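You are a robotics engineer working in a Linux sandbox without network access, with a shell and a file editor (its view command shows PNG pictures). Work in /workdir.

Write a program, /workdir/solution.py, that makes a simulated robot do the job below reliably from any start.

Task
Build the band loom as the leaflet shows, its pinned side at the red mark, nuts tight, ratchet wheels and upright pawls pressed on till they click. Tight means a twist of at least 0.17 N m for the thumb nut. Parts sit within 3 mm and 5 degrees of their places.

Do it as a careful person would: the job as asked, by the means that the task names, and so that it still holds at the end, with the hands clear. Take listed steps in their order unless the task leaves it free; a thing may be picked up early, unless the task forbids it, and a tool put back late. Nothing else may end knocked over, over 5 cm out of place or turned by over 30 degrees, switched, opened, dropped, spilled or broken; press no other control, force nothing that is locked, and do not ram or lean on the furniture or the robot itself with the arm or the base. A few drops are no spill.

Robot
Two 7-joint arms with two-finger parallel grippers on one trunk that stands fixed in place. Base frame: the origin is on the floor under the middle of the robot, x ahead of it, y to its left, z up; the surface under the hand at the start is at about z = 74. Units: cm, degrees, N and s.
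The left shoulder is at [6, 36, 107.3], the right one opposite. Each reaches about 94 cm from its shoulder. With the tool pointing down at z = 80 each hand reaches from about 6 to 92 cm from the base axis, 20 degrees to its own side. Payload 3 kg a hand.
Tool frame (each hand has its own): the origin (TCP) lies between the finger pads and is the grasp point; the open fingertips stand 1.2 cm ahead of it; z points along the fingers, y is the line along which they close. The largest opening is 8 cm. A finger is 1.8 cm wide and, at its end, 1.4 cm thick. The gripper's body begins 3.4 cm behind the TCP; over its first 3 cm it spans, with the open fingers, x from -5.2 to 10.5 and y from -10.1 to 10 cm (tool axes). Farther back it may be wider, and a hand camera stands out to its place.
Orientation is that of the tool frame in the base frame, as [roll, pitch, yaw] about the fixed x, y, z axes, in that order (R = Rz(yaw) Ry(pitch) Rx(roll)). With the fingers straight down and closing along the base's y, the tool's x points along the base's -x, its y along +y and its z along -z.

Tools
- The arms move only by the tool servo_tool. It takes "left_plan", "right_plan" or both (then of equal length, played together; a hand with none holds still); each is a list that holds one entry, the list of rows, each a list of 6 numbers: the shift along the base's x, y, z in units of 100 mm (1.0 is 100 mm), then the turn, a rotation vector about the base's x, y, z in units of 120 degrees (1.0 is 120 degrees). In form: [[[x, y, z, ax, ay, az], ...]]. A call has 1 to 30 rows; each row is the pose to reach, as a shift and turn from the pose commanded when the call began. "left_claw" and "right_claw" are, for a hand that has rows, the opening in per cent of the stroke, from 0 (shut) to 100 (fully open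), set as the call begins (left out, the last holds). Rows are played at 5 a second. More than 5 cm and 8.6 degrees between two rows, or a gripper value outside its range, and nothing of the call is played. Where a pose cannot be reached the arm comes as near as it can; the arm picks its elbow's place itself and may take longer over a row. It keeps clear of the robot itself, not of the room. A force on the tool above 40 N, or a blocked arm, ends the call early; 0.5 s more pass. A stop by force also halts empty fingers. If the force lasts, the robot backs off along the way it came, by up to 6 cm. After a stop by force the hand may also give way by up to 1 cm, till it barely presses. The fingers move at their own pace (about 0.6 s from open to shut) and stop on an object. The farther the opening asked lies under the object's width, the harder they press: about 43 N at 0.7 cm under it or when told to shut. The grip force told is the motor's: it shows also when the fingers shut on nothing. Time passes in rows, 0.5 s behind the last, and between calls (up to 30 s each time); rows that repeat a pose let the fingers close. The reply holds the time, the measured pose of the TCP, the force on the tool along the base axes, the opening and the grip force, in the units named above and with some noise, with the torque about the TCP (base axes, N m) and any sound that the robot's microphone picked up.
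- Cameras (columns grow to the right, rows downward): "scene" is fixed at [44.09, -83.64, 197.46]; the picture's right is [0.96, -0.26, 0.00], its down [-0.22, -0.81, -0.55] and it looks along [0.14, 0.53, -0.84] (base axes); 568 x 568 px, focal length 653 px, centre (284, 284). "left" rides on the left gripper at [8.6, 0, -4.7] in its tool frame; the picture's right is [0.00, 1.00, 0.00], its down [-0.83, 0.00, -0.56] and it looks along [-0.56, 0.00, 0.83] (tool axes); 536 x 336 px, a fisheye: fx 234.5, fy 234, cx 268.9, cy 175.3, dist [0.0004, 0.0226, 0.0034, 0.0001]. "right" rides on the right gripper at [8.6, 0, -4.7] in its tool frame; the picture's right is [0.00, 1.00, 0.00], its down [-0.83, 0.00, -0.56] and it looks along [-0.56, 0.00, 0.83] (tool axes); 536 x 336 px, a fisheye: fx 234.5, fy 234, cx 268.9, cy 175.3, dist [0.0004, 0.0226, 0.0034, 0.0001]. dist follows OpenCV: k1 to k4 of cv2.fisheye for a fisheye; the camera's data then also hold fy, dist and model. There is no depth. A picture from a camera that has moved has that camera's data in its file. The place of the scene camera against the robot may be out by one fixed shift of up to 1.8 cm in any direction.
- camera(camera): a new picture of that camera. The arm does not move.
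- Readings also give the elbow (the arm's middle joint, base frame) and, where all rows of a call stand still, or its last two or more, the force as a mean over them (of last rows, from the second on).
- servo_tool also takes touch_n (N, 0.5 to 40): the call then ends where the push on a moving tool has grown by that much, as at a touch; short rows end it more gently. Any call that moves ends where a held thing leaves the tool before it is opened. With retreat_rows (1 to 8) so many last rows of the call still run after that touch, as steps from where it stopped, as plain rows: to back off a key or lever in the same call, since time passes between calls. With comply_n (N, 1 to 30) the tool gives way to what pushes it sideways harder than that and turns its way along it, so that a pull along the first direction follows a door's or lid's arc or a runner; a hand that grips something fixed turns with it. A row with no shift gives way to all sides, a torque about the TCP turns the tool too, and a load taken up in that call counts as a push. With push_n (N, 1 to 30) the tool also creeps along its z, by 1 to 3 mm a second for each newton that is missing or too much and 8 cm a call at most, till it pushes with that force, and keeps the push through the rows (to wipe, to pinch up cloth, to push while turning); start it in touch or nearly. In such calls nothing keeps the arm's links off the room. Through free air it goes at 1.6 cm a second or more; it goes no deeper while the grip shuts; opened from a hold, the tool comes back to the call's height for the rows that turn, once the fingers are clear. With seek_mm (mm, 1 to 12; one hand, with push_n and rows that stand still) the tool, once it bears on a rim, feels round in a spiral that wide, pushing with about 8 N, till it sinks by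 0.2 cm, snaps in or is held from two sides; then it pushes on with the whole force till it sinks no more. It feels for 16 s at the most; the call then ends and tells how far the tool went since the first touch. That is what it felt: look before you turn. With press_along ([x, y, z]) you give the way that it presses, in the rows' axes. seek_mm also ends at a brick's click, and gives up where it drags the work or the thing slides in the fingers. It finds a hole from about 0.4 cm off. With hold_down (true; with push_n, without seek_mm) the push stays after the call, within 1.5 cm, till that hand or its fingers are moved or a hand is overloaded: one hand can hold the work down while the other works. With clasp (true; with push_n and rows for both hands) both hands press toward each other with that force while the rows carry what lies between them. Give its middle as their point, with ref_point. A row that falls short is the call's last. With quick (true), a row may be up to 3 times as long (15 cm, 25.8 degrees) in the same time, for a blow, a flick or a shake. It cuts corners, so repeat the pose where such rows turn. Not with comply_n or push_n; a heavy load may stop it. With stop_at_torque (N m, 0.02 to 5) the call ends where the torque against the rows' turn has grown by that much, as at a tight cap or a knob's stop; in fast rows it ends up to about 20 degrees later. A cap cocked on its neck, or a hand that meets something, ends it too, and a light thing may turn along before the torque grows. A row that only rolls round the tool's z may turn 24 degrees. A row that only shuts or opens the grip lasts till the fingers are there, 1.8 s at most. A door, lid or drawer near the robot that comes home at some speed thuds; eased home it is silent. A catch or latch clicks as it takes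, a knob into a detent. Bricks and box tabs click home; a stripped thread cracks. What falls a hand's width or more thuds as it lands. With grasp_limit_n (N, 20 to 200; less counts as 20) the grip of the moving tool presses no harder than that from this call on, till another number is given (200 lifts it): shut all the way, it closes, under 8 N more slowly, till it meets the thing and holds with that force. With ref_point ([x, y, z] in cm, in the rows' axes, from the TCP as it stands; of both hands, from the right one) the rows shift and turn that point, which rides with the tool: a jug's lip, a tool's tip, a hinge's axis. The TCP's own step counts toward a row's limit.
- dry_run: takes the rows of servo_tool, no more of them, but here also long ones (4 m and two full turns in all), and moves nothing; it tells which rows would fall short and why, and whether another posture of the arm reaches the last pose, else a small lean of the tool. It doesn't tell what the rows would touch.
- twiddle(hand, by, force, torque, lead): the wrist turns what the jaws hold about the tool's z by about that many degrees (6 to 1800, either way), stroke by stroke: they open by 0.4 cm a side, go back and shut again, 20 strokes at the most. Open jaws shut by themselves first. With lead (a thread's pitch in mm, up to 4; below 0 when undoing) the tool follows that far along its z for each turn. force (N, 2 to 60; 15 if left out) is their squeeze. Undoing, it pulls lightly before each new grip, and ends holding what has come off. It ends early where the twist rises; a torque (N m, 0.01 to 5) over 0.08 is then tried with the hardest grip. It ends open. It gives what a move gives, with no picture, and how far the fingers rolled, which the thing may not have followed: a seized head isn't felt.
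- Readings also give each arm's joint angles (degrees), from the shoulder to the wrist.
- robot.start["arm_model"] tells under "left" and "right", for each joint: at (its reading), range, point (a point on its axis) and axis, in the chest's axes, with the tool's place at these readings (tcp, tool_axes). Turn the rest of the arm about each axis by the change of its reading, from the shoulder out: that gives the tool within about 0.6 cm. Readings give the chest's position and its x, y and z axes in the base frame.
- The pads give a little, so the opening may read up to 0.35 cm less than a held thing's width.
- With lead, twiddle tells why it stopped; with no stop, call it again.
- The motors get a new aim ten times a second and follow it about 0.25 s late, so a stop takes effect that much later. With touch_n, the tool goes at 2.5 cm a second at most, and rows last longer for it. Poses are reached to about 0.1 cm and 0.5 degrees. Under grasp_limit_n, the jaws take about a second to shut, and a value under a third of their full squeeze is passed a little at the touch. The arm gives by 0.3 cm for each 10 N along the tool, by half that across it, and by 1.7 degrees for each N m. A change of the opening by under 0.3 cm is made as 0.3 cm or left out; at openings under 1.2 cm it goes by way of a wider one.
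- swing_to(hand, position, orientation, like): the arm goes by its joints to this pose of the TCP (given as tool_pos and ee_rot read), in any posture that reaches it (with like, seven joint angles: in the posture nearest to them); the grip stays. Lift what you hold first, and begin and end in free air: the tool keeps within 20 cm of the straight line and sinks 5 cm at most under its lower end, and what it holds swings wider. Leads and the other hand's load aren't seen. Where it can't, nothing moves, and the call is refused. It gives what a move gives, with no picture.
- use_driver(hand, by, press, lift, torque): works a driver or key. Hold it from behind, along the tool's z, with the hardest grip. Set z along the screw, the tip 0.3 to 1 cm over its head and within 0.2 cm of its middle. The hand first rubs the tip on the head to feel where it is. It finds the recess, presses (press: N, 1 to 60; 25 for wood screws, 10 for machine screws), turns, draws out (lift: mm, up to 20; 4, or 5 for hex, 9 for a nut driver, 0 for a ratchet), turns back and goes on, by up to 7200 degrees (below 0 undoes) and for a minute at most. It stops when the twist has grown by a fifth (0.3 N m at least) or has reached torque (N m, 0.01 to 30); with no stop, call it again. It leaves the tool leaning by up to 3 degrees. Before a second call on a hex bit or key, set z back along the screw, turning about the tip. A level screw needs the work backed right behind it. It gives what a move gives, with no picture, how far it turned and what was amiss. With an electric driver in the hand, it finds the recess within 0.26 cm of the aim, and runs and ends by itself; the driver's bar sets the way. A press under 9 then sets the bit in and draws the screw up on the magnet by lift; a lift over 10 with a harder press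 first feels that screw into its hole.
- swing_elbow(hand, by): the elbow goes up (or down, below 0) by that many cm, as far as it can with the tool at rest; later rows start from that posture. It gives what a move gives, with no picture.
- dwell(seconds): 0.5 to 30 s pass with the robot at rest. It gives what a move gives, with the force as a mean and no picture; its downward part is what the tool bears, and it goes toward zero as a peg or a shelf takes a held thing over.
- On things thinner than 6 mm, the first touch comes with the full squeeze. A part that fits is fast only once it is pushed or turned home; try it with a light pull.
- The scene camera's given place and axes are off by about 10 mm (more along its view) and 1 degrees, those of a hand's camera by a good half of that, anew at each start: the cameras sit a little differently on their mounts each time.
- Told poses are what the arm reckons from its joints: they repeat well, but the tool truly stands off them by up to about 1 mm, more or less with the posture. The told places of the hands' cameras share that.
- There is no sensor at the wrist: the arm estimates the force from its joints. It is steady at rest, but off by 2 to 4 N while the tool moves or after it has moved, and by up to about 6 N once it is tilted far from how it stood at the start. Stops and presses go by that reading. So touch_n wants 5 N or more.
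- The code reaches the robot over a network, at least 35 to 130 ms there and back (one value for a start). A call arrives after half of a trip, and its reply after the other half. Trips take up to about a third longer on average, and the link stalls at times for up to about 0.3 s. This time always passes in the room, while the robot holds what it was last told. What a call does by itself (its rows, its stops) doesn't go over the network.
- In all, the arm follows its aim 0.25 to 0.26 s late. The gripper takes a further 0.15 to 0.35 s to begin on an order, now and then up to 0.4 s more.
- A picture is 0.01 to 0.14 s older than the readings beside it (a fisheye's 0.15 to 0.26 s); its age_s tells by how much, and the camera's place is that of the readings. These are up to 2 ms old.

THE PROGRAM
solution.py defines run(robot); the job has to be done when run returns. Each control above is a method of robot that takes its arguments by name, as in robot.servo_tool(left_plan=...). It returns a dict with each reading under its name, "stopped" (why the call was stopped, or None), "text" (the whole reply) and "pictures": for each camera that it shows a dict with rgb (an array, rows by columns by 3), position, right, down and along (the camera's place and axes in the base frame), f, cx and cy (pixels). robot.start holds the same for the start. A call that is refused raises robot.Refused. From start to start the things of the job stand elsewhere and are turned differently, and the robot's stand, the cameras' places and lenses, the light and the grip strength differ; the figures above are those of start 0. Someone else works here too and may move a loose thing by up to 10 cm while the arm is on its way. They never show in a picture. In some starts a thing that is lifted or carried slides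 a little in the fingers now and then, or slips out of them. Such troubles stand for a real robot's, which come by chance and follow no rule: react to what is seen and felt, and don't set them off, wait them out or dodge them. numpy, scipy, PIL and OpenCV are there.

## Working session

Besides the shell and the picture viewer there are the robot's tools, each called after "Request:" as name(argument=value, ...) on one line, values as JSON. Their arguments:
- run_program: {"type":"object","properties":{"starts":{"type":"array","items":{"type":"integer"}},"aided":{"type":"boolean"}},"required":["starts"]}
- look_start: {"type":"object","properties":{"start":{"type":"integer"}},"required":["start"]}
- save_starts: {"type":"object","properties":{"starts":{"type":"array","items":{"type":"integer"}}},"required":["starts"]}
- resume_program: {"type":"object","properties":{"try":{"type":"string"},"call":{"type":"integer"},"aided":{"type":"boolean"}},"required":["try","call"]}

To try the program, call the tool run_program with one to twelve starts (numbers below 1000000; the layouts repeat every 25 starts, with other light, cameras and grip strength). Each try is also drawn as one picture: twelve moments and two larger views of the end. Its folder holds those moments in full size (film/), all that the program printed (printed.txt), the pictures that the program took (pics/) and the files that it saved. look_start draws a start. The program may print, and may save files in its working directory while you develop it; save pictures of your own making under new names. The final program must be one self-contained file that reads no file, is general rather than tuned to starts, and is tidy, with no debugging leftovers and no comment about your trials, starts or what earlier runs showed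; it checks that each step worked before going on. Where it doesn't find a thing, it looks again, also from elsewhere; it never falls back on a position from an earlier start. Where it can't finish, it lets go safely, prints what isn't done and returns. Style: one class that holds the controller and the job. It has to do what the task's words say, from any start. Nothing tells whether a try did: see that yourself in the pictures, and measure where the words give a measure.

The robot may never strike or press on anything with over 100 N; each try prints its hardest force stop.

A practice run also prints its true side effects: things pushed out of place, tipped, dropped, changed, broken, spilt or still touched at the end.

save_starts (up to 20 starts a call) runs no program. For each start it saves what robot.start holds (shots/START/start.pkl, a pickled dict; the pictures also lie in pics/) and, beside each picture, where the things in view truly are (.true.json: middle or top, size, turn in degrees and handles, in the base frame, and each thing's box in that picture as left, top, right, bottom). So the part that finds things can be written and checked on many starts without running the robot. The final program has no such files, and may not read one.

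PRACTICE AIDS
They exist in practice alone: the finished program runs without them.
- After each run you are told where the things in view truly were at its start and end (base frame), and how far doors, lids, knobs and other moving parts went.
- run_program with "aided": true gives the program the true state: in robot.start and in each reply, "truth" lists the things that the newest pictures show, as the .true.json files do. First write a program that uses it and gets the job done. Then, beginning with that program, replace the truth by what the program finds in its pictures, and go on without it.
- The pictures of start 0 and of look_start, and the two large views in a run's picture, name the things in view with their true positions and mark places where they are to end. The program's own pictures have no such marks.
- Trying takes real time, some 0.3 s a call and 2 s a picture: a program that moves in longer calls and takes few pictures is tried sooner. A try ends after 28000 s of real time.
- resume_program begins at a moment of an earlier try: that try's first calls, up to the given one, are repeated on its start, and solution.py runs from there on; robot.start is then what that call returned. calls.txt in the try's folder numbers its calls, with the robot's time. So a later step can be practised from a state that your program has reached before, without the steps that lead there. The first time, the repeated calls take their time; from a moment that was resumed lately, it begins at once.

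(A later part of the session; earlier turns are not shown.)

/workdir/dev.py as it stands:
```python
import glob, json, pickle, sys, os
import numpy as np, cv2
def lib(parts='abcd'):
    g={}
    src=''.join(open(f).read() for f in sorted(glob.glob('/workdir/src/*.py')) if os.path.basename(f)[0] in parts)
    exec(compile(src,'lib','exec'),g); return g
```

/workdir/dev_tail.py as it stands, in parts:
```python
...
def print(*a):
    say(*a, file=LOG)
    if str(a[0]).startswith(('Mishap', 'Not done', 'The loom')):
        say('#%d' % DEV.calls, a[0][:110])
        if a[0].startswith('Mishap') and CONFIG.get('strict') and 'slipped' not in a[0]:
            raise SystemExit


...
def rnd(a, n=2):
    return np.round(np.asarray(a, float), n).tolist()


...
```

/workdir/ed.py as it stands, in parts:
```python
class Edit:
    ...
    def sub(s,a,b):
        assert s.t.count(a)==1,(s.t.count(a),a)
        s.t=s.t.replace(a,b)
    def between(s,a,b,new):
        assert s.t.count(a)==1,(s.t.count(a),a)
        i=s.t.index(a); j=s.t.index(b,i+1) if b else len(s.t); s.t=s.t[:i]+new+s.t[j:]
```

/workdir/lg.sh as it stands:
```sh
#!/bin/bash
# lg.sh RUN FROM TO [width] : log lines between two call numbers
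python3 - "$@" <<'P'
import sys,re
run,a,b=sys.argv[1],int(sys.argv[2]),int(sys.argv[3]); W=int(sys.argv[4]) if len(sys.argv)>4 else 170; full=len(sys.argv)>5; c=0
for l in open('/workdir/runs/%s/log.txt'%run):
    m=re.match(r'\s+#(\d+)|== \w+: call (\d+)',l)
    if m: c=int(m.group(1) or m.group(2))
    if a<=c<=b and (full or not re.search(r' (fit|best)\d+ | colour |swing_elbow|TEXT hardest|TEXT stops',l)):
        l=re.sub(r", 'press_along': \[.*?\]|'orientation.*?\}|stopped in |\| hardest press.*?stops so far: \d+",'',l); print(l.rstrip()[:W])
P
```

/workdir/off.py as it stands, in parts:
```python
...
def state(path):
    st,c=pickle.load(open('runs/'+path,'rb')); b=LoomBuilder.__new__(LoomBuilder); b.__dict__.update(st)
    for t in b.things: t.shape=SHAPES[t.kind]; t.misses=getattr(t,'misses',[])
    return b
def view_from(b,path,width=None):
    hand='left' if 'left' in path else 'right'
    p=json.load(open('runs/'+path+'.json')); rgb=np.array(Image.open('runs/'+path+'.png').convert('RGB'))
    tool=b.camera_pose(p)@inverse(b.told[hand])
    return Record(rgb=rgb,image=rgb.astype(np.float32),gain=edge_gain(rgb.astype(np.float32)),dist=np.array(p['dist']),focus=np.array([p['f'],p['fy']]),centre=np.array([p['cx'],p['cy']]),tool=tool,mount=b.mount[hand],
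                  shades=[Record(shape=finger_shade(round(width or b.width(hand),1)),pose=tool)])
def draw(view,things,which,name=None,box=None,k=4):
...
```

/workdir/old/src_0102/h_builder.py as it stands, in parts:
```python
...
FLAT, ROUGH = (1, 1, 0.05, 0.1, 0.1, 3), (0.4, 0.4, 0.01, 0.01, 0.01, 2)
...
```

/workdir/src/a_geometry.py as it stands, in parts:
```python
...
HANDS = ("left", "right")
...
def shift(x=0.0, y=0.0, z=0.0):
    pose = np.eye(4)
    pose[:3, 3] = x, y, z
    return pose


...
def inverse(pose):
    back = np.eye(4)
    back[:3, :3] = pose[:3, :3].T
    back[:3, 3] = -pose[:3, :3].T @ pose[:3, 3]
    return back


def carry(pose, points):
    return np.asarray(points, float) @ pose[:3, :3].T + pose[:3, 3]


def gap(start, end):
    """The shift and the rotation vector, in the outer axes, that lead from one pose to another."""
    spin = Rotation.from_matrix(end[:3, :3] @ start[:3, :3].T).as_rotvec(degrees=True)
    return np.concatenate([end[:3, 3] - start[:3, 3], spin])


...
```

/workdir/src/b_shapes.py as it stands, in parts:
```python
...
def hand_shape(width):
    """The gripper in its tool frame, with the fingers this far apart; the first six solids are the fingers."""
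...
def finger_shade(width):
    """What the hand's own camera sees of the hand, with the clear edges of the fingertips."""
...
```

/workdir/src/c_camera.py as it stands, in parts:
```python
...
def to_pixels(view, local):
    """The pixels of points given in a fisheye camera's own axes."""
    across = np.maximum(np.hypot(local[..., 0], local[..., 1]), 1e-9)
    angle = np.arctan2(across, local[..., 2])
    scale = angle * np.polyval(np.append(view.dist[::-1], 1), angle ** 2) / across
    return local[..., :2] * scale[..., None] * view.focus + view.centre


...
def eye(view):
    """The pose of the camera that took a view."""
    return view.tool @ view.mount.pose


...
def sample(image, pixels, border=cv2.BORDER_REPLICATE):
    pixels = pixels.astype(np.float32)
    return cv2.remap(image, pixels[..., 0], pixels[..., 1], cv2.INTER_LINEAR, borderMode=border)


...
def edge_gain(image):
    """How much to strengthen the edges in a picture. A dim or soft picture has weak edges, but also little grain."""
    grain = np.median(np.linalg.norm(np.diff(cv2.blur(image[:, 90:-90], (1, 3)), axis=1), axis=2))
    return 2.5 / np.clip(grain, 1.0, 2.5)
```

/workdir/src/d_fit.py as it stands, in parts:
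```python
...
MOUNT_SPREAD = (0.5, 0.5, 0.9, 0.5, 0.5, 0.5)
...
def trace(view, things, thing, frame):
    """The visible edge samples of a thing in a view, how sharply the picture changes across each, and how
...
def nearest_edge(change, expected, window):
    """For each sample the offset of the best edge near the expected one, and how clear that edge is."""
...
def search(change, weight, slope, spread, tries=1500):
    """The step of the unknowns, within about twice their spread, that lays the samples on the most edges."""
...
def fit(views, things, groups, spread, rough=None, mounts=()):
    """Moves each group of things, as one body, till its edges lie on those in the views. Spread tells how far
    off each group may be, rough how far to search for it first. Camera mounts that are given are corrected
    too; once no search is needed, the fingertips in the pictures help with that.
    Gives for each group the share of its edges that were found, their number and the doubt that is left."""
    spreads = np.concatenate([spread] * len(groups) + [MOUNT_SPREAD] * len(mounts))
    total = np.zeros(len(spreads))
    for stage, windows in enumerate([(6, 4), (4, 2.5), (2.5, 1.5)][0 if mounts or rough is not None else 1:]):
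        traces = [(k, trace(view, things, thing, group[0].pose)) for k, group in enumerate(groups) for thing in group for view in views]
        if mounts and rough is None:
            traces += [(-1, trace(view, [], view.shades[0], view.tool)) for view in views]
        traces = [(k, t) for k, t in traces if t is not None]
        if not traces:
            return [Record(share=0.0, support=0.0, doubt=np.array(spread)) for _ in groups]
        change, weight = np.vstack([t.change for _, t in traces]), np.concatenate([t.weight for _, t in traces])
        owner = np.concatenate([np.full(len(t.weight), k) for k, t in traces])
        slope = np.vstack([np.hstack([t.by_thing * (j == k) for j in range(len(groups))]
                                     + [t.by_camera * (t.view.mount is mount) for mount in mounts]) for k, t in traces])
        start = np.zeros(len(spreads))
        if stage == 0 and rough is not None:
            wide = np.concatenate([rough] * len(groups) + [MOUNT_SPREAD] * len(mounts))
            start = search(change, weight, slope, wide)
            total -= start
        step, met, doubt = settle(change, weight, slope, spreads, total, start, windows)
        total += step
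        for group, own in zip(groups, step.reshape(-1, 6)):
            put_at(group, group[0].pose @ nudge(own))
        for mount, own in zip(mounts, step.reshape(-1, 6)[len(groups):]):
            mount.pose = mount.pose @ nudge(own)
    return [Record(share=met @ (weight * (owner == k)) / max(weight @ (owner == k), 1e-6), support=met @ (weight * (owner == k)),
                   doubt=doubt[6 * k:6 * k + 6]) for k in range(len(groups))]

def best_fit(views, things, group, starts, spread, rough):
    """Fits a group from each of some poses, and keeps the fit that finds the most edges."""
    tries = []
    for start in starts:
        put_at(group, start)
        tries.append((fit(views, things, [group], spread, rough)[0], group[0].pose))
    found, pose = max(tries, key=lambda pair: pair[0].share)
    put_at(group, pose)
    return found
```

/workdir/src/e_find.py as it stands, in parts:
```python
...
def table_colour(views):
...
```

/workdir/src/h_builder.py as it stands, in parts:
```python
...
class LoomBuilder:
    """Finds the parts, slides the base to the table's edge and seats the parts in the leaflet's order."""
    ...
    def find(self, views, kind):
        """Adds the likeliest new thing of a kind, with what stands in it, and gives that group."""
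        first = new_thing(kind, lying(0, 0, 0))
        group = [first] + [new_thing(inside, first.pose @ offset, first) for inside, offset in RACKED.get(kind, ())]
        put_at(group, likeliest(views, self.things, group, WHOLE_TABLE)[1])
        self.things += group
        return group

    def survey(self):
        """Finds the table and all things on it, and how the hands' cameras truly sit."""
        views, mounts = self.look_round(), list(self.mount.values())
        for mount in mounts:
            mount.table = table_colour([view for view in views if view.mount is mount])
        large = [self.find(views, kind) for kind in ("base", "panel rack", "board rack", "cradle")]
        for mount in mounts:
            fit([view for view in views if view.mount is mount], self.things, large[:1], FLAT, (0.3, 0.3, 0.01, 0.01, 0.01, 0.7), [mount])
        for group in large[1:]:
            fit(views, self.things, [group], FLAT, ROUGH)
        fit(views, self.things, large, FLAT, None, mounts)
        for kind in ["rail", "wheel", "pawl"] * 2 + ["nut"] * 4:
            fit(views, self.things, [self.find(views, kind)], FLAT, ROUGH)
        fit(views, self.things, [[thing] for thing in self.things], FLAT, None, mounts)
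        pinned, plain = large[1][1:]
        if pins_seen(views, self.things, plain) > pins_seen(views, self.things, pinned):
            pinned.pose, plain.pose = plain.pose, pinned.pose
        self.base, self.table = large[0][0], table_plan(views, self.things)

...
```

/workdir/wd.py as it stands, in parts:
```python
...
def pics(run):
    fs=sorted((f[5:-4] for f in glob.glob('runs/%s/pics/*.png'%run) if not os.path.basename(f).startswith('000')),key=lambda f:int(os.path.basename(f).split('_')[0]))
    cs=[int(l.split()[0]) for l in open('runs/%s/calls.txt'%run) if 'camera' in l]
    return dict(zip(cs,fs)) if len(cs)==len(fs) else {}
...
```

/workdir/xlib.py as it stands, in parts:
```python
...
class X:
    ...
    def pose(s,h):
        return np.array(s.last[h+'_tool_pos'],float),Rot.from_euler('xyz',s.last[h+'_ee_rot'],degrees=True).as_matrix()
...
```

```bash
cd /workdir && cat > sv.py <<'E'
"""Saves the survey views of runs to keep/survey/*.pkl"""
from wd import *
os.makedirs('keep/survey',exist_ok=True)
for r in sorted(glob.glob('runs/0[34][0-9]_*')):
    run=r[5:]
    if os.path.exists('keep/survey/%s.pkl'%run) or not os.path.exists(r+'/ck_site.pkl') or not os.path.exists(r+'/pics'): continue
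    fs=sorted((f[5:-4] for f in glob.glob(r+'/pics/*.png') if not os.path.basename(f).startswith('000')),key=lambda f:int(os.path.basename(f).split('_')[0]))[:8]
    if len(fs)<8: continue
    b=state(run+'/ck_site.pkl')
    vs=[view_from(b,f,8.0) for f in fs]
    d=dict(views=[dict(rgb=v.rgb,dist=v.dist,focus=v.focus,centre=v.centre,tool=v.tool,hand='left' if 'left' in f else 'right') for v,f in zip(vs,fs)],told=b.told,mount={h:b.mount[h].pose for h in HANDS},things=[(t.kind,t.pose) for t in b.things])
    pickle.dump(d,open('keep/survey/%s.pkl'%run,'wb'))
    out=[]
    for h in HANDS:
        w=[v for v in vs if v.mount is b.mount[h]]
        def sh(ts):
            ts=[t for t in ts if t is not None]; c=np.vstack([t.change for t in ts]); wt=np.concatenate([t.weight for t in ts])
            f,cl=nearest_edge(c,np.zeros(len(wt)),1.5); return round(float(((abs(f)<1)*cl)@wt/wt.sum()),2)
        out+=[h[0],rnd(gap(np.eye(4),inverse(b.told[h])@b.mount[h].pose),1),sh([trace(v,b.things,t,t.pose) for t in b.things for v in w]),sh([trace(v,[],v.shades[0],v.tool) for v in w])]
    print(run[-3:],rnd(b.told['left'][:3,3],1),*out)
E
python3 sv.py
```

```text
100 [8.6, 0.1, -4.7] l [-0.2, 0.2, 0.5, -0.0, -0.1, -0.2] 0.91 0.88 r [0.8, -0.4, 0.8, 0.1, 0.0, 0.7] 0.93 0.74
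101 [8.6, 0.0, -4.8] l [-0.3, 0.7, 0.8, -0.5, 0.2, -0.4] 0.91 0.92 r [-0.3, 0.6, -0.7, 0.5, 0.4, 0.3] 0.91 0.88
103 [8.6, 0.1, -4.8] l [-0.1, -0.4, -0.1, -0.3, 0.1, -0.1] 0.87 0.62 r [0.1, -0.1, -1.3, 0.2, -0.3, 0.2] 0.92 0.85
105 [8.6, 0.0, -4.8] l [0.6, 0.6, 0.4, 0.2, 0.1, -0.2] 0.92 0.96 r [-0.0, 0.4, 0.7, 0.1, -0.1, -0.1] 0.92 0.61
106 [8.6, 0.1, -4.8] l [0.3, -0.2, 0.6, -0.2, 0.3, 0.1] 0.93 0.93 r [0.2, -0.5, 0.7, -0.0, -0.2, 0.7] 0.91 0.97
107 [8.6, 0.1, -4.7] l [0.0, -0.1, 1.5, 0.4, 0.4, 0.6] 0.94 0.71 r [0.2, 0.3, 0.1, 0.8, 0.8, 0.6] 0.89 0.93
116 [8.6, 0.1, -4.8] l [0.4, -0.4, 0.1, -0.1, 0.2, -0.5] 0.89 0.92 r [-0.2, 0.0, -1.2, -0.1, -0.0, -0.0] 0.95 0.77
117 [8.6, 0.1, -4.8] l [-0.8, -0.3, 0.6, -0.1, -0.3, -0.9] 0.91 0.75 r [0.4, 0.7, -0.2, 0.2, 0.5, 0.2] 0.92 0.84
118 [8.6, 0.1, -4.7] l [-0.1, 0.5, 0.8, 0.1, -0.0, -0.5] 0.88 0.94 r [0.3, 0.1, -0.1, 0.0, -0.1, -0.4] 0.87 0.95
119 [8.6, 0.1, -4.8] l [0.2, 0.1, -0.2, 0.2, -0.7, 0.2] 0.74 0.91 r [-0.8, 0.9, 1.2, -1.0, 0.0, -0.3] 0.84 0.95
120 [8.6, 0.1, -4.8] l [-0.3, -0.6, 0.7, 0.3, 0.0, -0.4] 0.87 0.87 r [0.9, 0.3, 1.0, 0.1, 0.3, 0.0] 0.94 0.98
121 [8.6, 0.1, -4.8] l [-0.4, 0.3, 0.2, -0.3, -0.2, -0.3] 0.93 0.52 r [-0.7, -0.3, -0.3, 0.1, 0.6, 0.3] 0.87 0.88
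202 [8.6, 0.1, -4.7] l [-0.5, -0.6, -0.9, -0.0, -0.3, 0.2] 0.9 0.74 r [-0.0, 0.4, -0.2, -0.3, 0.6, 0.1] 0.89 0.63
204 [8.6, 0.1, -4.8] l [0.0, -0.1, -1.1, 0.3, -0.3, -0.6] 0.85 0.91 r [-0.3, 0.2, 0.1, 0.5, 0.6, -0.6] 0.95 0.95
208 [8.6, 0.0, -4.7] l [-0.0, -0.6, 0.1, 0.1, 0.7, -0.1] 0.77 0.97 r [-0.4, 0.1, 1.3, -0.2, 0.6, -0.1] 0.92 0.93
209 [8.6, 0.1, -4.8] l [0.0, -0.2, -0.5, -0.1, -0.8, -0.2] 0.93 0.97 r [0.5, 0.2, -0.7, -0.4, -0.4, -0.2] 0.88 0.92
210 [8.6, 0.0, -4.7] l [-0.5, 0.2, 0.7, -0.0, 0.5, -0.7] 0.91 0.69 r [0.6, 0.5, -0.1, 0.0, 0.6, -0.1] 0.92 0.97
211 [8.6, 0.1, -4.8] l [0.7, -0.1, 0.3, -0.4, -1.2, 0.9] 0.54 0.27 r [0.2, -0.0, -0.5, -0.3, -0.5, -0.3] 0.61 0.32
212 [8.6, 0.1, -4.8] l [-0.3, -0.0, 0.2, 0.4, 0.1, -0.2] 0.86 0.68 r [0.6, 0.3, -0.2, -0.2, -0.1, 0.0] 0.93 0.87
213 [8.6, 0.1, -4.8] l [-0.0, -0.1, 0.1, -0.2, 0.1, 0.1] 0.88 0.95 r [0.5, 1.1, -0.7, 0.7, 0.3, 0.1] 0.92 0.9
214 [8.6, 0.0, -4.7] l [0.4, 0.1, -0.2, 0.1, 0.4, 0.5] 0.78 0.97 r [-0.1, 0.1, 0.9, 0.1, 0.1, 0.2] 0.8 0.96
215 [8.6, 0.0, -4.7] l [-0.4, -0.7, 0.4, -0.2, 0.4, 0.4] 0.9 0.84 r [-0.2, 0.4, -1.2, -0.1, 0.2, 0.0] 0.93 0.93
223 [8.6, 0.1, -4.8] l [-0.1, 0.0, 1.2, 0.1, 0.4, 0.2] 0.9 0.95 r [-0.5, 0.4, -0.1, 0.1, -0.4, 0.6] 0.9 0.91
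224 [8.6, 0.1, -4.8] l [-0.2, -0.4, 0.0, 0.3, -0.4, -0.3] 0.94 0.87 r [-0.2, 1.4, -0.1, 0.1, 0.6, 0.2] 0.89 0.7
```

```bash
cd /workdir && cat > sl.py <<'E'
from off import *
import glob
def load(f,cal=False):
    d=pickle.load(open(f,'rb')); b=LoomBuilder.__new__(LoomBuilder); b.told=d['told']; b.mount={h:Record(pose=(d['mount'] if cal else d['told'])[h]) for h in HANDS}; b.things=[]
    vs=[]
    for i,v in enumerate(d['views']):
        im=v['rgb'].astype(np.float32)
        vs.append(Record(rgb=v['rgb'],image=im,gain=edge_gain(im),dist=v['dist'],focus=v['focus'],centre=v['centre'],tool=v['tool'],mount=b.mount[v['hand']],
          shades=[Record(shape=finger_shade(8.0),pose=v['tool']),Record(shape=hand_shape(8.0),pose=d['views'][i^1]['tool'])]))
    b.look_round=lambda:vs
    return b,vs,d
FILES=sorted(glob.glob('keep/survey/*.pkl'))
E
cat > t1.py <<'E'
from sl import *
ims=[]
for f in [FILES[i] for i in (0,11,17,9)]:
    b,vs,d=load(f,True); w=vs[::2]
    g=np.min([np.sqrt((cv2.Sobel(v.image,-1,1,0)**2+cv2.Sobel(v.image,-1,0,1)**2).sum(2)) for v in w],0)
    a=draw(w[0],[],[w[0].shades[0]],box=(100,200,440,336),k=2)
    e=cv2.resize(np.clip(np.sqrt(g)*14,0,255).astype(np.uint8)[200:336,100:440],None,fx=2,fy=2)
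    ims.append(np.hstack([a,np.dstack([e]*3)]))
cv2.imwrite('v/t.png',np.vstack(ims))
E
python3 t1.py
```

```text
(no output)
```

View /workdir/v/t.png

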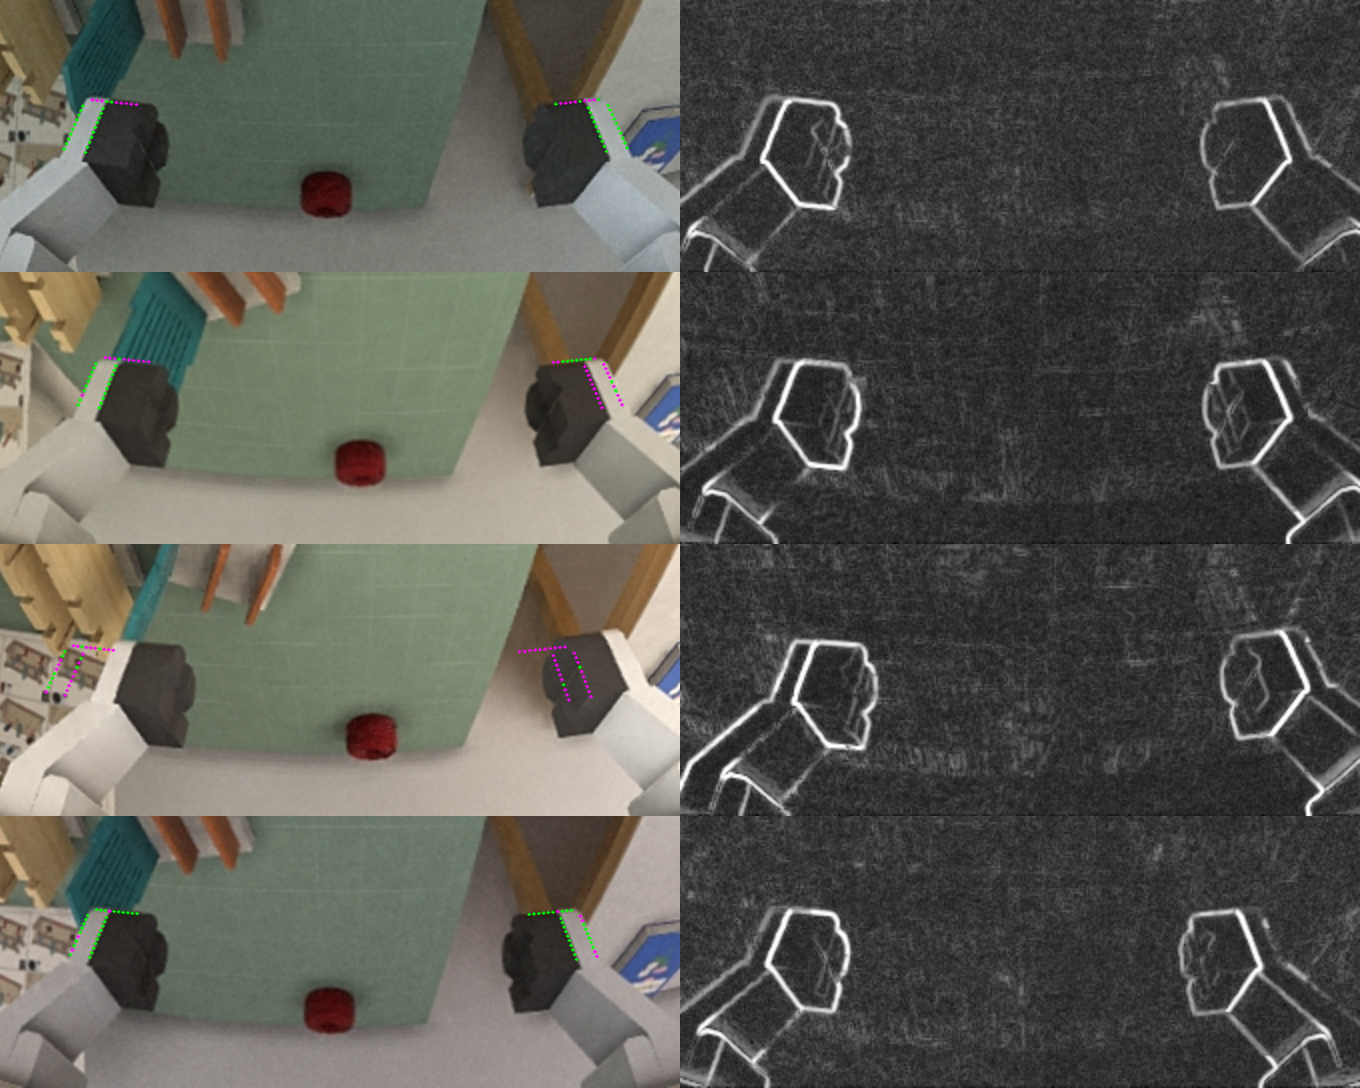

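```bash
cd /workdir && cat ed.py | head -30; python3 - <<'E'
from ed import Edit
with Edit('src/d_fit.py') as e:
    e.sub('''def best_fit(views''','''def seat_camera(views):
    """Shifts a hand's camera on its mount till the fingertips lie on the edges that all its views have in common."""
    view, steps = views[0], np.arange(-1.8, 1.8, 0.07)
    common = np.min([np.hypot(cv2.Sobel(v.image, -1, 1, 0), cv2.Sobel(v.image, -1, 0, 1)).sum(2) for v in views], axis=0)
    common, tips = cv2.GaussianBlur(np.sqrt(common), (0, 0), 1.2), carry(inverse(view.mount.pose), view.shades[0].shape.edges[:, 0])
    layers = np.array([list(product(steps, steps, [1.5 * depth])) for depth in steps])
    merit = np.array([np.sqrt(sample(common, to_pixels(view, tips - layer[:, None]))).mean(1) for layer in layers])
    view.mount.pose = view.mount.pose @ shift(*layers.reshape(-1, 3)[merit.argmax()])


def best_fit(views''')
E
cat > t1.py <<'E'
from sl import *
import time
t0=time.time()
for f in FILES:
    b,vs,d=load(f); out=[]
    for h,w in zip(HANDS,(vs[::2],vs[1::2])):
        seat_camera(w); v=w[0]; p=v.shades[0].shape.edges[:,0]
        e=to_pixels(v,carry(inverse(v.mount.pose),p))-to_pixels(v,carry(inverse(d['mount'][h]),p))
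        out+=[rnd(gap(np.eye(4),inverse(d['mount'][h])@v.mount.pose)[:3]),round(float(np.abs(e).max()),1)]
    print(f[-7:-4],*out)
print(time.time()-t0)
E
python3 t1.py
```

```text
class Edit:
    def __init__(s,p): s.p='/workdir/'+p; s.t=open(s.p).read()
    def __enter__(s): return s
    def __exit__(s,e,*a):
        if e is None: open(s.p,'w').write(s.t)
    def sub(s,a,b):
        assert s.t.count(a)==1,(s.t.count(a),a)
        s.t=s.t.replace(a,b)
    def between(s,a,b,new):
        assert s.t.count(a)==1,(s.t.count(a),a)
        i=s.t.index(a); j=s.t.index(b,i+1) if b else len(s.t); s.t=s.t[:i]+new+s.t[j:]
100 [0.02, 0.01, 0.04] 0.9 [-0.06, 0.03, -0.06] 3.2
101 [0.11, 0.09, -0.04] 1.5 [0.03, -0.13, 0.14] 3.1
103 [0.01, 0.07, 0.04] 1.1 [-0.13, -0.06, 0.0] 1.2
105 [0.07, -0.0, -0.02] 1.3 [-0.03, 0.01, 0.17] 2.9
106 [0.05, 0.02, 0.07] 1.5 [-0.12, 0.01, 0.07] 1.6
107 [-0.03, 0.01, 0.02] 3.2 [0.06, -0.11, 0.15] 2.9
116 [0.07, 0.03, 0.0] 1.1 [-0.01, 0.05, 0.07] 1.1
117 [0.03, -0.08, 0.07] 5.1 [0.06, -0.01, 0.06] 1.2
118 [-0.0, -0.05, 0.0] 1.9 [-0.02, -0.01, 0.0] 1.2
119 [-0.13, -0.01, -0.02] 0.8 [0.03, 0.1, -0.06] 1.6
120 [0.0, -0.01, 0.09] 1.9 [0.08, -0.03, 0.0] 0.9
121 [-0.03, 0.03, 0.08] 1.9 [0.04, -0.03, -0.06] 1.7
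202 [-0.14, 0.04, 0.06] 1.8 [0.03, 0.09, 0.14] 4.0
204 [-0.01, -0.06, 0.12] 2.5 [0.19, -0.06, 0.02] 1.0
208 [0.13, -0.05, 0.06] 1.8 [0.06, 0.01, 0.01] 1.4
209 [-0.13, 0.05, -0.03] 2.1 [-0.08, 0.02, 0.02] 2.0
210 [0.09, 0.06, 0.1] 2.9 [0.12, -0.0, 0.05] 0.8
211 [-1.55, 0.31, 0.06] 29.0 [-0.95, 0.06, 0.07] 18.6
212 [0.03, -0.1, 0.05] 1.5 [-0.06, 0.03, -0.05] 1.3
213 [-0.01, 0.0, 0.07] 1.4 [-0.0, -0.15, 0.08] 1.7
214 [0.07, -0.05, 0.04] 2.5 [0.02, -0.06, -0.01] 1.4
215 [0.01, 0.08, 0.01] 1.9 [0.03, 0.02, 0.01] 0.3
223 [0.07, -0.01, -0.02] 1.1 [-0.14, -0.0, 0.04] 1.2
224 [-0.06, -0.07, -0.01] 1.4 [0.07, -0.0, 0.08] 1.7
41.07977104187012
```

```bash
cd /workdir && python3 - <<'E'
from ed import Edit
with Edit('src/d_fit.py') as e:
    e.sub('''too; once no search is needed, the fingertips in the pictures help with that.''','''too, with the help of the fingertips in the pictures.''')
    e.sub('if mounts and rough is None:','if mounts:')
    e.sub('''            wide = np.concatenate([rough] * len(groups) + [MOUNT_SPREAD] * len(mounts))
            start = search(change, weight, slope, wide)
''','''            start = search(change, weight, slope, np.tile(rough, len(groups)))
''')
with Edit('src/h_builder.py') as e:
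    e.between('''        for mount in mounts:
            mount.table''','''        fit(views, self.things, large, FLAT, None''','''        for mount in mounts:
            own = [view for view in views if view.mount is mount]
            seat_camera(own)
            mount.table = table_colour(own)
        large = [self.find(views, kind) for kind in ("base", "panel rack", "board rack", "cradle")]
        for group in large:
            fit(views, self.things, [group], FLAT, ROUGH)
''')
E
grep -n "FLAT, ROUGH\|_ROUGH" src/*.py | grep -v "\[group\]\|\[\[\|best_fit" | cut -c1-170
cat > t2.py <<'E'
from sl import *
import time
for f in FILES[int(sys.argv[1])::2]:
    t0=time.time(); b,vs,d=load(f); b.survey(); out=[]
    def sh(ts):
        ts=[t for t in ts if t is not None]; c=np.vstack([t.change for t in ts]); wt=np.concatenate([t.weight for t in ts])
        f,cl=nearest_edge(c,np.zeros(len(wt)),1.5); return round(float(((abs(f)<1)*cl)@wt/wt.sum()),2)
    for h,w in zip(HANDS,(vs[::2],vs[1::2])):
        g=gap(np.eye(4),inverse(d['mount'][h])@b.mount[h].pose)
        out+=[h[0],rnd([np.linalg.norm(g[:3]),np.linalg.norm(g[3:])]),sh([trace(v,b.things,t,t.pose) for t in b.things for v in w]),sh([trace(v,[],v.shades[0],v.tool) for v in w])]
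    far=max((min(np.linalg.norm(p[:3,3]-t.pose[:3,3]) for k,p in d['things'] if k==t.kind),t.kind) for t in b.things)
    low=min((sh([trace(v,b.things,t,t.pose) for v in vs]),t.kind) for t in b.things)
    print(f[-7:-4],*out,round(far[0],2),far[1],low,round(time.time()-t0),flush=True)
E
export OMP_NUM_THREADS=1 OPENBLAS_NUM_THREADS=1; python3 t2.py 0 > o0.txt & python3 t2.py 1 > o1.txt; wait; sort o0.txt o1.txt
```

```text
src/e_find.py:20:FLAT, ROUGH = (1, 1, 0.05, 0.1, 0.1, 3), (0.4, 0.4, 0.01, 0.01, 0.01, 2)
src/e_find.py:21:ADRIFT, ADRIFT_ROUGH = (0.4, 0.4, 0.4, 8, 8, 8), (0.25, 0.25, 0.25, 3, 3, 3)
src/e_find.py:23:LEANING, LEANING_ROUGH = (0.3, 0.02, 0.02, 0.05, 2, 0.5), (0.2, 0.01, 0.01, 0.01, 1.2, 0.3)
src/h_builder.py:15:SNUG, SNUG_ROUGH = (0.08, 0.03, 0.05, 0.1, 0.2, 0.2), (0.08, 0.02, 0.05, 0.01, 0.2, 0.1)
src/h_builder.py:16:SLID, SLID_ROUGH = (0.3, 0.03, 0.3, 0.2, 3, 0.3), (0.25, 0.02, 0.25, 0.01, 2, 0.1)
src/h_builder.py:18:ROLLED, ROLLED_ROUGH = (0.15, 0.08, 0.05, 0.1, 0.1, 3), (0.1, 0.06, 0.05, 0.01, 0.01, 2)
src/h_builder.py:19:OFFERED, OFFERED_ROUGH = (0.3, 0.3, 0.3, 1, 2, 1), (0.2, 0.2, 0.2, 0.3, 1, 0.3)
src/h_builder.py:214:            fit(views, self.things, [self.find(views, kind)], FLAT, ROUGH)
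src/h_builder.py:312:        share, pose = fitted(poses, SNUG, SNUG_ROUGH)
src/h_builder.py:315:            better, slid = fitted(starts, SLID, SLID_ROUGH)
100 l [0.04, 0.03] 0.91 0.98 r [0.06, 0.07] 0.93 0.98 0.11 roller (0.77, 'heddle') 34
101 l [0.04, 0.04] 0.91 0.92 r [0.02, 0.04] 0.91 0.93 0.21 roller (0.62, 'heddle') 41
103 l [0.08, 0.1] 0.87 0.96 r [0.05, 0.06] 0.92 0.95 0.08 roller (0.72, 'wheel') 39
105 l [0.03, 0.04] 0.92 0.96 r [0.16, 0.23] 0.92 0.76 0.15 roller (0.7, 'heddle') 43
106 l [0.03, 0.05] 0.92 0.95 r [0.02, 0.01] 0.94 0.99 86.79 board (0.75, 'heddle') 39
107 l [0.05, 0.93] 0.71 0.98 r [0.2, 1.03] 0.65 0.92 0.87 rail (0.5, 'wheel') 41
116 l [0.03, 0.03] 0.89 0.92 r [0.08, 0.1] 0.95 0.96 0.12 roller (0.71, 'heddle') 37
117 l [0.06, 0.05] 0.9 0.97 r [0.05, 0.06] 0.92 0.97 0.06 roller (0.72, 'heddle') 34
118 l [0.03, 0.04] 0.92 0.96 r [0.01, 0.01] 0.92 0.96 0.28 rail (0.56, 'heddle') 42
119 l [0.15, 0.69] 0.59 0.82 r [0.1, 0.65] 0.72 0.96 68.22 rail (0.48, 'wheel') 36
120 l [0.03, 0.03] 0.86 0.93 r [0.01, 0.01] 0.94 0.98 0.08 roller (0.52, 'heddle') 40
121 l [0.06, 0.08] 0.93 0.66 r [0.01, 0.01] 0.87 0.88 0.11 cloth (0.63, 'heddle') 42
202 l [0.05, 0.09] 0.9 0.96 r [0.15, 0.17] 0.9 0.9 0.23 wheel (0.56, 'wheel') 39
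204 l [0.01, 0.02] 0.85 0.93 r [0.02, 0.03] 0.95 0.97 0.06 board (0.72, 'heddle') 43
208 l [0.02, 0.02] 0.91 0.96 r [0.04, 0.02] 0.93 0.95 63.31 rail (0.53, 'heddle') 33
209 l [0.01, 0.01] 0.92 0.98 r [0.03, 0.02] 0.87 0.93 0.13 wheel (0.67, 'wheel') 38
210 l [0.1, 0.12] 0.91 0.99 r [0.03, 0.05] 0.92 0.98 0.04 board rack (0.77, 'heddle') 34
211 l [1.34, 0.49] 0.91 0.99 r [0.88, 0.07] 0.93 0.97 1.31 heddle (0.62, 'heddle') 37
212 l [0.07, 0.09] 0.85 0.95 r [0.04, 0.04] 0.93 0.96 0.02 board (0.73, 'heddle') 43
213 l [0.02, 0.01] 0.88 0.98 r [0.03, 0.02] 0.92 0.91 0.12 heddle (0.76, 'heddle') 46
214 l [0.05, 0.05] 0.92 0.98 r [0.01, 0.0] 0.88 0.96 3.37 rail (0.72, 'wheel') 47
215 l [0.03, 0.06] 0.9 0.92 r [0.01, 0.01] 0.93 0.92 0.08 heddle (0.73, 'heddle') 44
223 l [0.03, 0.05] 0.9 0.96 r [0.03, 0.02] 0.89 0.92 0.02 panel rack (0.61, 'heddle') 45
224 l [0.04, 0.05] 0.94 0.98 r [0.04, 0.05] 0.89 0.63 0.03 board (0.75, 'wheel') 44
```

```bash
cd /workdir && ./lg.sh 040_start214 975 1080 190 full | cut -c1-190 | head -90
```

```text
   #979 swing_to {'hand': 'left', 'position': [72.0, 30.0, 105.0],  stop=- l p[71.98, 30.04, 105.01] F[-0.6, -1.1, -2.1] w3.53
== 27: call 980 t=2034 cpu=178
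   step press on pawl
   pick pawl left at [59.3, 32.7, 75.5] z[0.0, 0.0, -1.0] w1.8 cost 0.7 -> [54.2, 3.9, 80.5]
   #983 best96 of 1 (pawl) share 0.98 n65 step [0.07, -0.08, -0.0, -0.01, -0.0, 0.35]
   #983 colour pawl 0.97 n554
   #985 lined up in 1: miss [0.03, 0.03, 0.02, -0.14, -0.15, 0.27] aim [0.0, 0.0, 0.0]
   #987 closed True w1.73 grip 25 off [-0.0, -0.01, -0.04] q[2, 32, 1, 127, -2, 20, -38]
   #990 swing_to {'hand': 'left', 'position': [74.0, 14.0, 104.0],  stop=stopped (left hand): the held thing left the tool; the commanded pose  l p[75.99, 18.99, 106.0] F[0.8, 0.3, -0.2] w0.
   #990 TEXT heard: thud | stopped (left hand): the held thing left the tool; the commanded pose is now the measured one
   LOST pawl at [77.4, 19.4, 106.3] from [59.0, 33.0, 74.0]
Mishap: the pawl slipped from the fingers.
== rec990: call 990 t=2054 cpu=178
   #993 swing_to {'hand': 'left', 'position': [72.0, 30.0, 105.0],  stop=- l p[72.01, 30.01, 105.0] F[0.7, 0.1, -0.7] w0.00
   FIND PART pawl [72.61, 23.0, 74.0] rpy [0.0, 0.0, 17.0]
   #1004 swing_elbow {'hand': 'left', 'by': 20} stop=- l p[77.27, 26.74, 98.02] F[1.0, -0.1, -0.4] w0.00
   #1005 swing_elbow {'hand': 'left', 'by': 20} stop=- l p[77.29, 26.68, 98.01] F[-0.1, 0.1, -0.8] w0.00
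   #1009 swing_elbow {'hand': 'left', 'by': 20} stop=- l p[83.79, 16.89, 85.81] F[0.6, -0.8, -0.3] w0.00
   #1015 fallen pawl share 0.97 from [85.36, 17.29, 76.63] rpy [-83.0, 24.9, 176.3] to [85.48, 16.71, 75.73] rpy [-0.8, 19.9, 176.5]
   #1015 colour pawl 0.98 n2548
   FIND AGAIN base
   #1019 best97 of 1 (base) share 0.77 n1088 step [0.12, 0.01, -0.05, -0.02, 0.1, -0.03]
   #1019 colour base 0.63 n740
   found base moved [0.1, 0.0, -0.0, -0.0, 0.1, -0.0]
== 27: call 1019 t=2119 cpu=189
   step press on pawl
   pick pawl left at [85.4, 16.7, 77.3] z[0.34, -0.01, -0.94] w1.8 cost 1.0 -> [54.3, 3.9, 80.5]
   #1023 best98 of 1 (pawl) share 0.83 n51 step [0.02, 0.01, -0.02, -0.01, 0.0, 0.23]
   #1023 colour pawl 0.95 n388
   #1025 lined up in 1: miss [-0.01, -0.05, 0.01, 0.11, 0.18, 0.46] aim [0.0, 0.0, 0.0]
   #1027 closed True w1.73 grip 26 off [-0.01, 0.02, -0.01] q[19, 66, -8, 65, 4, 29, 11]
   #1030 swing_to {'hand': 'left', 'position': [74.0, 14.0, 104.0],  stop=- l p[73.96, 13.98, 104.0] F[0.4, 2.2, -1.1] w1.73
   #1034 best99 of 1 (base) share 0.74 n669 step [-0.07, 0.05, 0.09, -0.05, -0.06, 0.19]
   #1034 colour rail 0.60 n167
   #1036 lined up in 1: miss [-0.09, -0.03, 0.03, 0.25, -0.15, -0.28] aim [0.0, 0.0, 0.0]
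   #1038 closed True w1.44 grip 25 off [0.05, 0.06, -0.11] q[23, 43, 13, 87, -11, 51, -48]
   #1040 held pawl [0.03, -0.0, -0.09, 0.03, -0.22, -0.1] share 0.93
   #1040 fit100 base share 0.85 n458 step [0.08, -0.04, -0.06, 0.02, 0.01, -0.22]
   #1042 lined up in 2: miss [-0.04, 0.0, -0.02, 0.22, 0.25, -0.14] aim [0.0, -0.06, 0.01]
   #1043 servo_tool {'touch_n': 7} stop=row 8 (left hand): the force on the tool changed by as much l p[52.7, 3.86, 80.0] F[-0.2, 1.4, -0.8] w1.73
   #1047 held pawl [0.05, -0.01, -0.24, -0.01, 0.12, -0.42] share 0.94
   #1049 fit101 base share 0.73 n384 step [0.02, 0.12, -0.0, 0.02, 0.02, -0.31]
   #1049 on pin True [0.03, -0.01, 0.25, 0.23, -0.38, 0.64]
   seated pawl off [0.03, -0.01, 0.25, 0.23, -0.38, 0.64]
   #1054 servo_tool {'touch_n': 6} stop=row 6 (left hand): the force on the tool changed by as much l p[51.94, 3.95, 80.52] F[-0.5, 1.6, -1.6] w0.00
   #1064 fit102 base share 0.78 n663 step [0.09, 0.23, 0.03, 0.03, 0.04, -0.13]
   #1064 fit103 pawl share 0.98 n65 step [-0.11, -0.02, -0.04, 0.23, -0.03, 3.12]
   #1064 sits pawl True
   #1071 swing_to {'hand': 'left', 'position': [72.0, 30.0, 105.0],  stop=- l p[71.95, 29.96, 105.03] F[-0.4, 0.3, -0.7] w0.00
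   #1075 fit104 base share 0.85 n385 step [-0.01, 0.05, 0.04, -0.01, 0.01, -0.02]
   #1075 fit105 pawl share 0.89 n25 step [-0.16, -0.09, -0.05, 0.12, -0.26, 3.08]
   #1075 sits pawl True
Mishap: the pawl has not clicked.
== rec1075: call 1075 t=2222 cpu=193
   FIND AGAIN base
```

```bash
cd /workdir && cat runs/040_start214/printed.txt | tail -12 | cut -c1-200; sed -n '/#1043/,/#1071/p' runs/040_start214/log.txt | cut -c1-200 | head -30; echo; grep -l "LOST pawl" runs/*/log.txt | while read f; do echo "-- $f"; sed -n '/LOST pawl/,$p' $f | grep "LOST\|fallen\|snap\|click\|built\|Not done" | cut -c1-170 | head -8; done; grep -n -i "pawl" src/b_shapes.py src/g_plan.py | cut -c1-220
```

```text
#55 Mishap: the rail slipped from the fingers.
#894 Mishap: the wheel slipped from the fingers.
#990 Mishap: the pawl slipped from the fingers.
#1075 Mishap: the pawl has not clicked.
#1086 Mishap: the pawl has not clicked.
#1097 Mishap: the pawl has not clicked.
#1108 Mishap: the pawl has not clicked.
#1119 Mishap: the pawl has not clicked.
#1123 Not done: press on pawl, press on pawl.
   #1043 servo_tool {'touch_n': 7} stop=stopped in row 8 (left hand): the force on the tool changed by as much l p[52.7, 3.86, 80.0] F[-0.2, 1.4, -0.8] w1.73
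   #1047 held pawl [0.05, -0.01, -0.24, -0.01, 0.12, -0.42] share 0.94
   #1049 fit101 base share 0.73 n384 step [0.02, 0.12, -0.0, 0.02, 0.02, -0.31]
   #1049 on pin True [0.03, -0.01, 0.25, 0.23, -0.38, 0.64]
   seated pawl off [0.03, -0.01, 0.25, 0.23, -0.38, 0.64]
   #1054 servo_tool {'touch_n': 6} stop=stopped in row 6 (left hand): the force on the tool changed by as much l p[51.94, 3.95, 80.52] F[-0.5, 1.6, -1.6] w0.00
   #1064 fit102 base share 0.78 n663 step [0.09, 0.23, 0.03, 0.03, 0.04, -0.13]
   #1064 fit103 pawl share 0.98 n65 step [-0.11, -0.02, -0.04, 0.23, -0.03, 3.12]
   #1064 sits pawl True
   #1071 swing_to {'hand': 'left', 'position': [72.0, 30.0, 105.0], 'orientation': [180, 0, 180], 'like': [3, 21, 2, 93, -1, 66, 6]} stop=- l p[71.95, 29.96, 105.03] F[-0.4, 0.3, -0.7] w0.00

-- runs/032_start37/log.txt
   LOST pawl at [61.3, 32.1, 76.9] from [61.5, 32.0, 74.0]
   #989 fallen pawl share 0.98 from [60.9, 32.03, 75.04] rpy [177.9, -9.8, -8.7] to [61.06, 31.84, 74.04] rpy [-0.0, 0.0, -4.3]
   #1090 fallen pawl share 0.48 from [93.48, -14.09, 83.55] rpy [-170.1, 44.1, -17.8] to [92.31, -13.73, 83.04] rpy [-3.2, 40.7, -23.7]
   #1123 fallen pawl share 0.27 from [101.33, 32.03, 84.75] rpy [97.1, 17.4, 45.3] to [101.7, 32.77, 84.47] rpy [-18.5, -0.0, -41.8]
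   #1142 fallen pawl share 0.57 from [114.37, 44.35, 78.98] rpy [82.3, -18.4, -141.8] to [112.85, 45.11, 80.24] rpy [-15.9, 15.4, -52.0]
Not done: press on pawl.
-- runs/040_start210/log.txt
   LOST pawl at [67.8, 32.9, 91.2] from [63.6, 35.9, 74.0]
   #948 fallen pawl share 0.95 from [66.5, 32.96, 74.34] rpy [42.0, 0.2, 107.7] to [66.82, 33.11, 74.03] rpy [-0.0, -0.0, 108.7]
   #976 fallen pawl share 0.94 from [62.23, 33.13, 73.96] rpy [4.7, -3.0, 110.1] to [62.34, 33.11, 74.05] rpy [-0.0, -0.0, 108.6]
   #1002 TEXT heard: snap
The loom is built.
-- runs/040_start214/log.txt
   LOST pawl at [77.4, 19.4, 106.3] from [59.0, 33.0, 74.0]
   #1015 fallen pawl share 0.97 from [85.36, 17.29, 76.63] rpy [-83.0, 24.9, 176.3] to [85.48, 16.71, 75.73] rpy [-0.8, 19.9, 176.5]
Mishap: the pawl has not clicked.
Mishap: the pawl has not clicked.
Mishap: the pawl has not clicked.
Mishap: the pawl has not clicked.
Mishap: the pawl has not clicked.
Not done: press on pawl, press on pawl.
src/b_shapes.py:191:def pawl_shape():
src/b_shapes.py:223:            "wheel": wheel_shape(), "pawl": pawl_shape(), "cradle": cradle_shape(),
src/g_plan.py:5:CLICKING, FACING = ("wheel", "pawl"), turn(x=90)
src/g_plan.py:17:         + [("press on", "pawl", shift(u, -5.5, PIN_W) @ FACING @ turn(z=90)) for u in (-PIN_U, PIN_U)])
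src/g_plan.py:20:         "rail": 1.5, "nut": 2.4, "wheel": 2.4, "pawl": 1.8}
src/g_plan.py:22:         "rail": 2.5, "nut": 0.7, "wheel": 1.4, "pawl": 1.1}
src/g_plan.py:24:        "rail": 0.0, "nut": 0.0, "wheel": 0.0, "pawl": 0.0}
src/g_plan.py:31:          "nut": [((0, 0, 0.6), (1.2, 1.2, 0.6), (1, 2))], "pawl": [((0, 0, 0.6), (0.9, 0.9, 0.6), (1, 2))],
```

```bash
cd /workdir && python3 - <<'E'
from wd import *
m=pics('040_start214'); cs=[c for c in m if 980<c<1080]; print(cs)
b=state('040_start214/ck_end.pkl')
ims=[]
for c in cs:
    im=cv2.imread('runs/'+m[c]+'.png'); red=(im[...,2].astype(float)>2.5*im[...,1]+20)
    n,l,st,ce=cv2.connectedComponentsWithStats(red.astype(np.uint8))
    if n<2: continue
    d=np.hypot(*(ce[1:]-(268,220)).T)-np.sqrt(st[1:,4])*2; x,y=ce[1+d.argmin()].astype(int); x=np.clip(x,50,486); y=np.clip(y,50,286)
    a=cv2.resize(np.clip(im[y-50:y+50,x-50:x+50]*1.3,0,255).astype(np.uint8),None,fx=3.4,fy=3.4,interpolation=cv2.INTER_CUBIC); cv2.putText(a,str(c),(4,16),0,.6,(0,255,255),1); ims.append(a)
ims+=[ims[0]*0]*(-len(ims)%5)
cv2.imwrite('v/t.png',np.vstack([np.hstack(ims[i:i+5]) for i in range(0,len(ims),5)]))
E
```

```text
[983, 997, 1000, 1003, 1008, 1012, 1015, 1019, 1023, 1034, 1040, 1047, 1049, 1062, 1064, 1075]
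```

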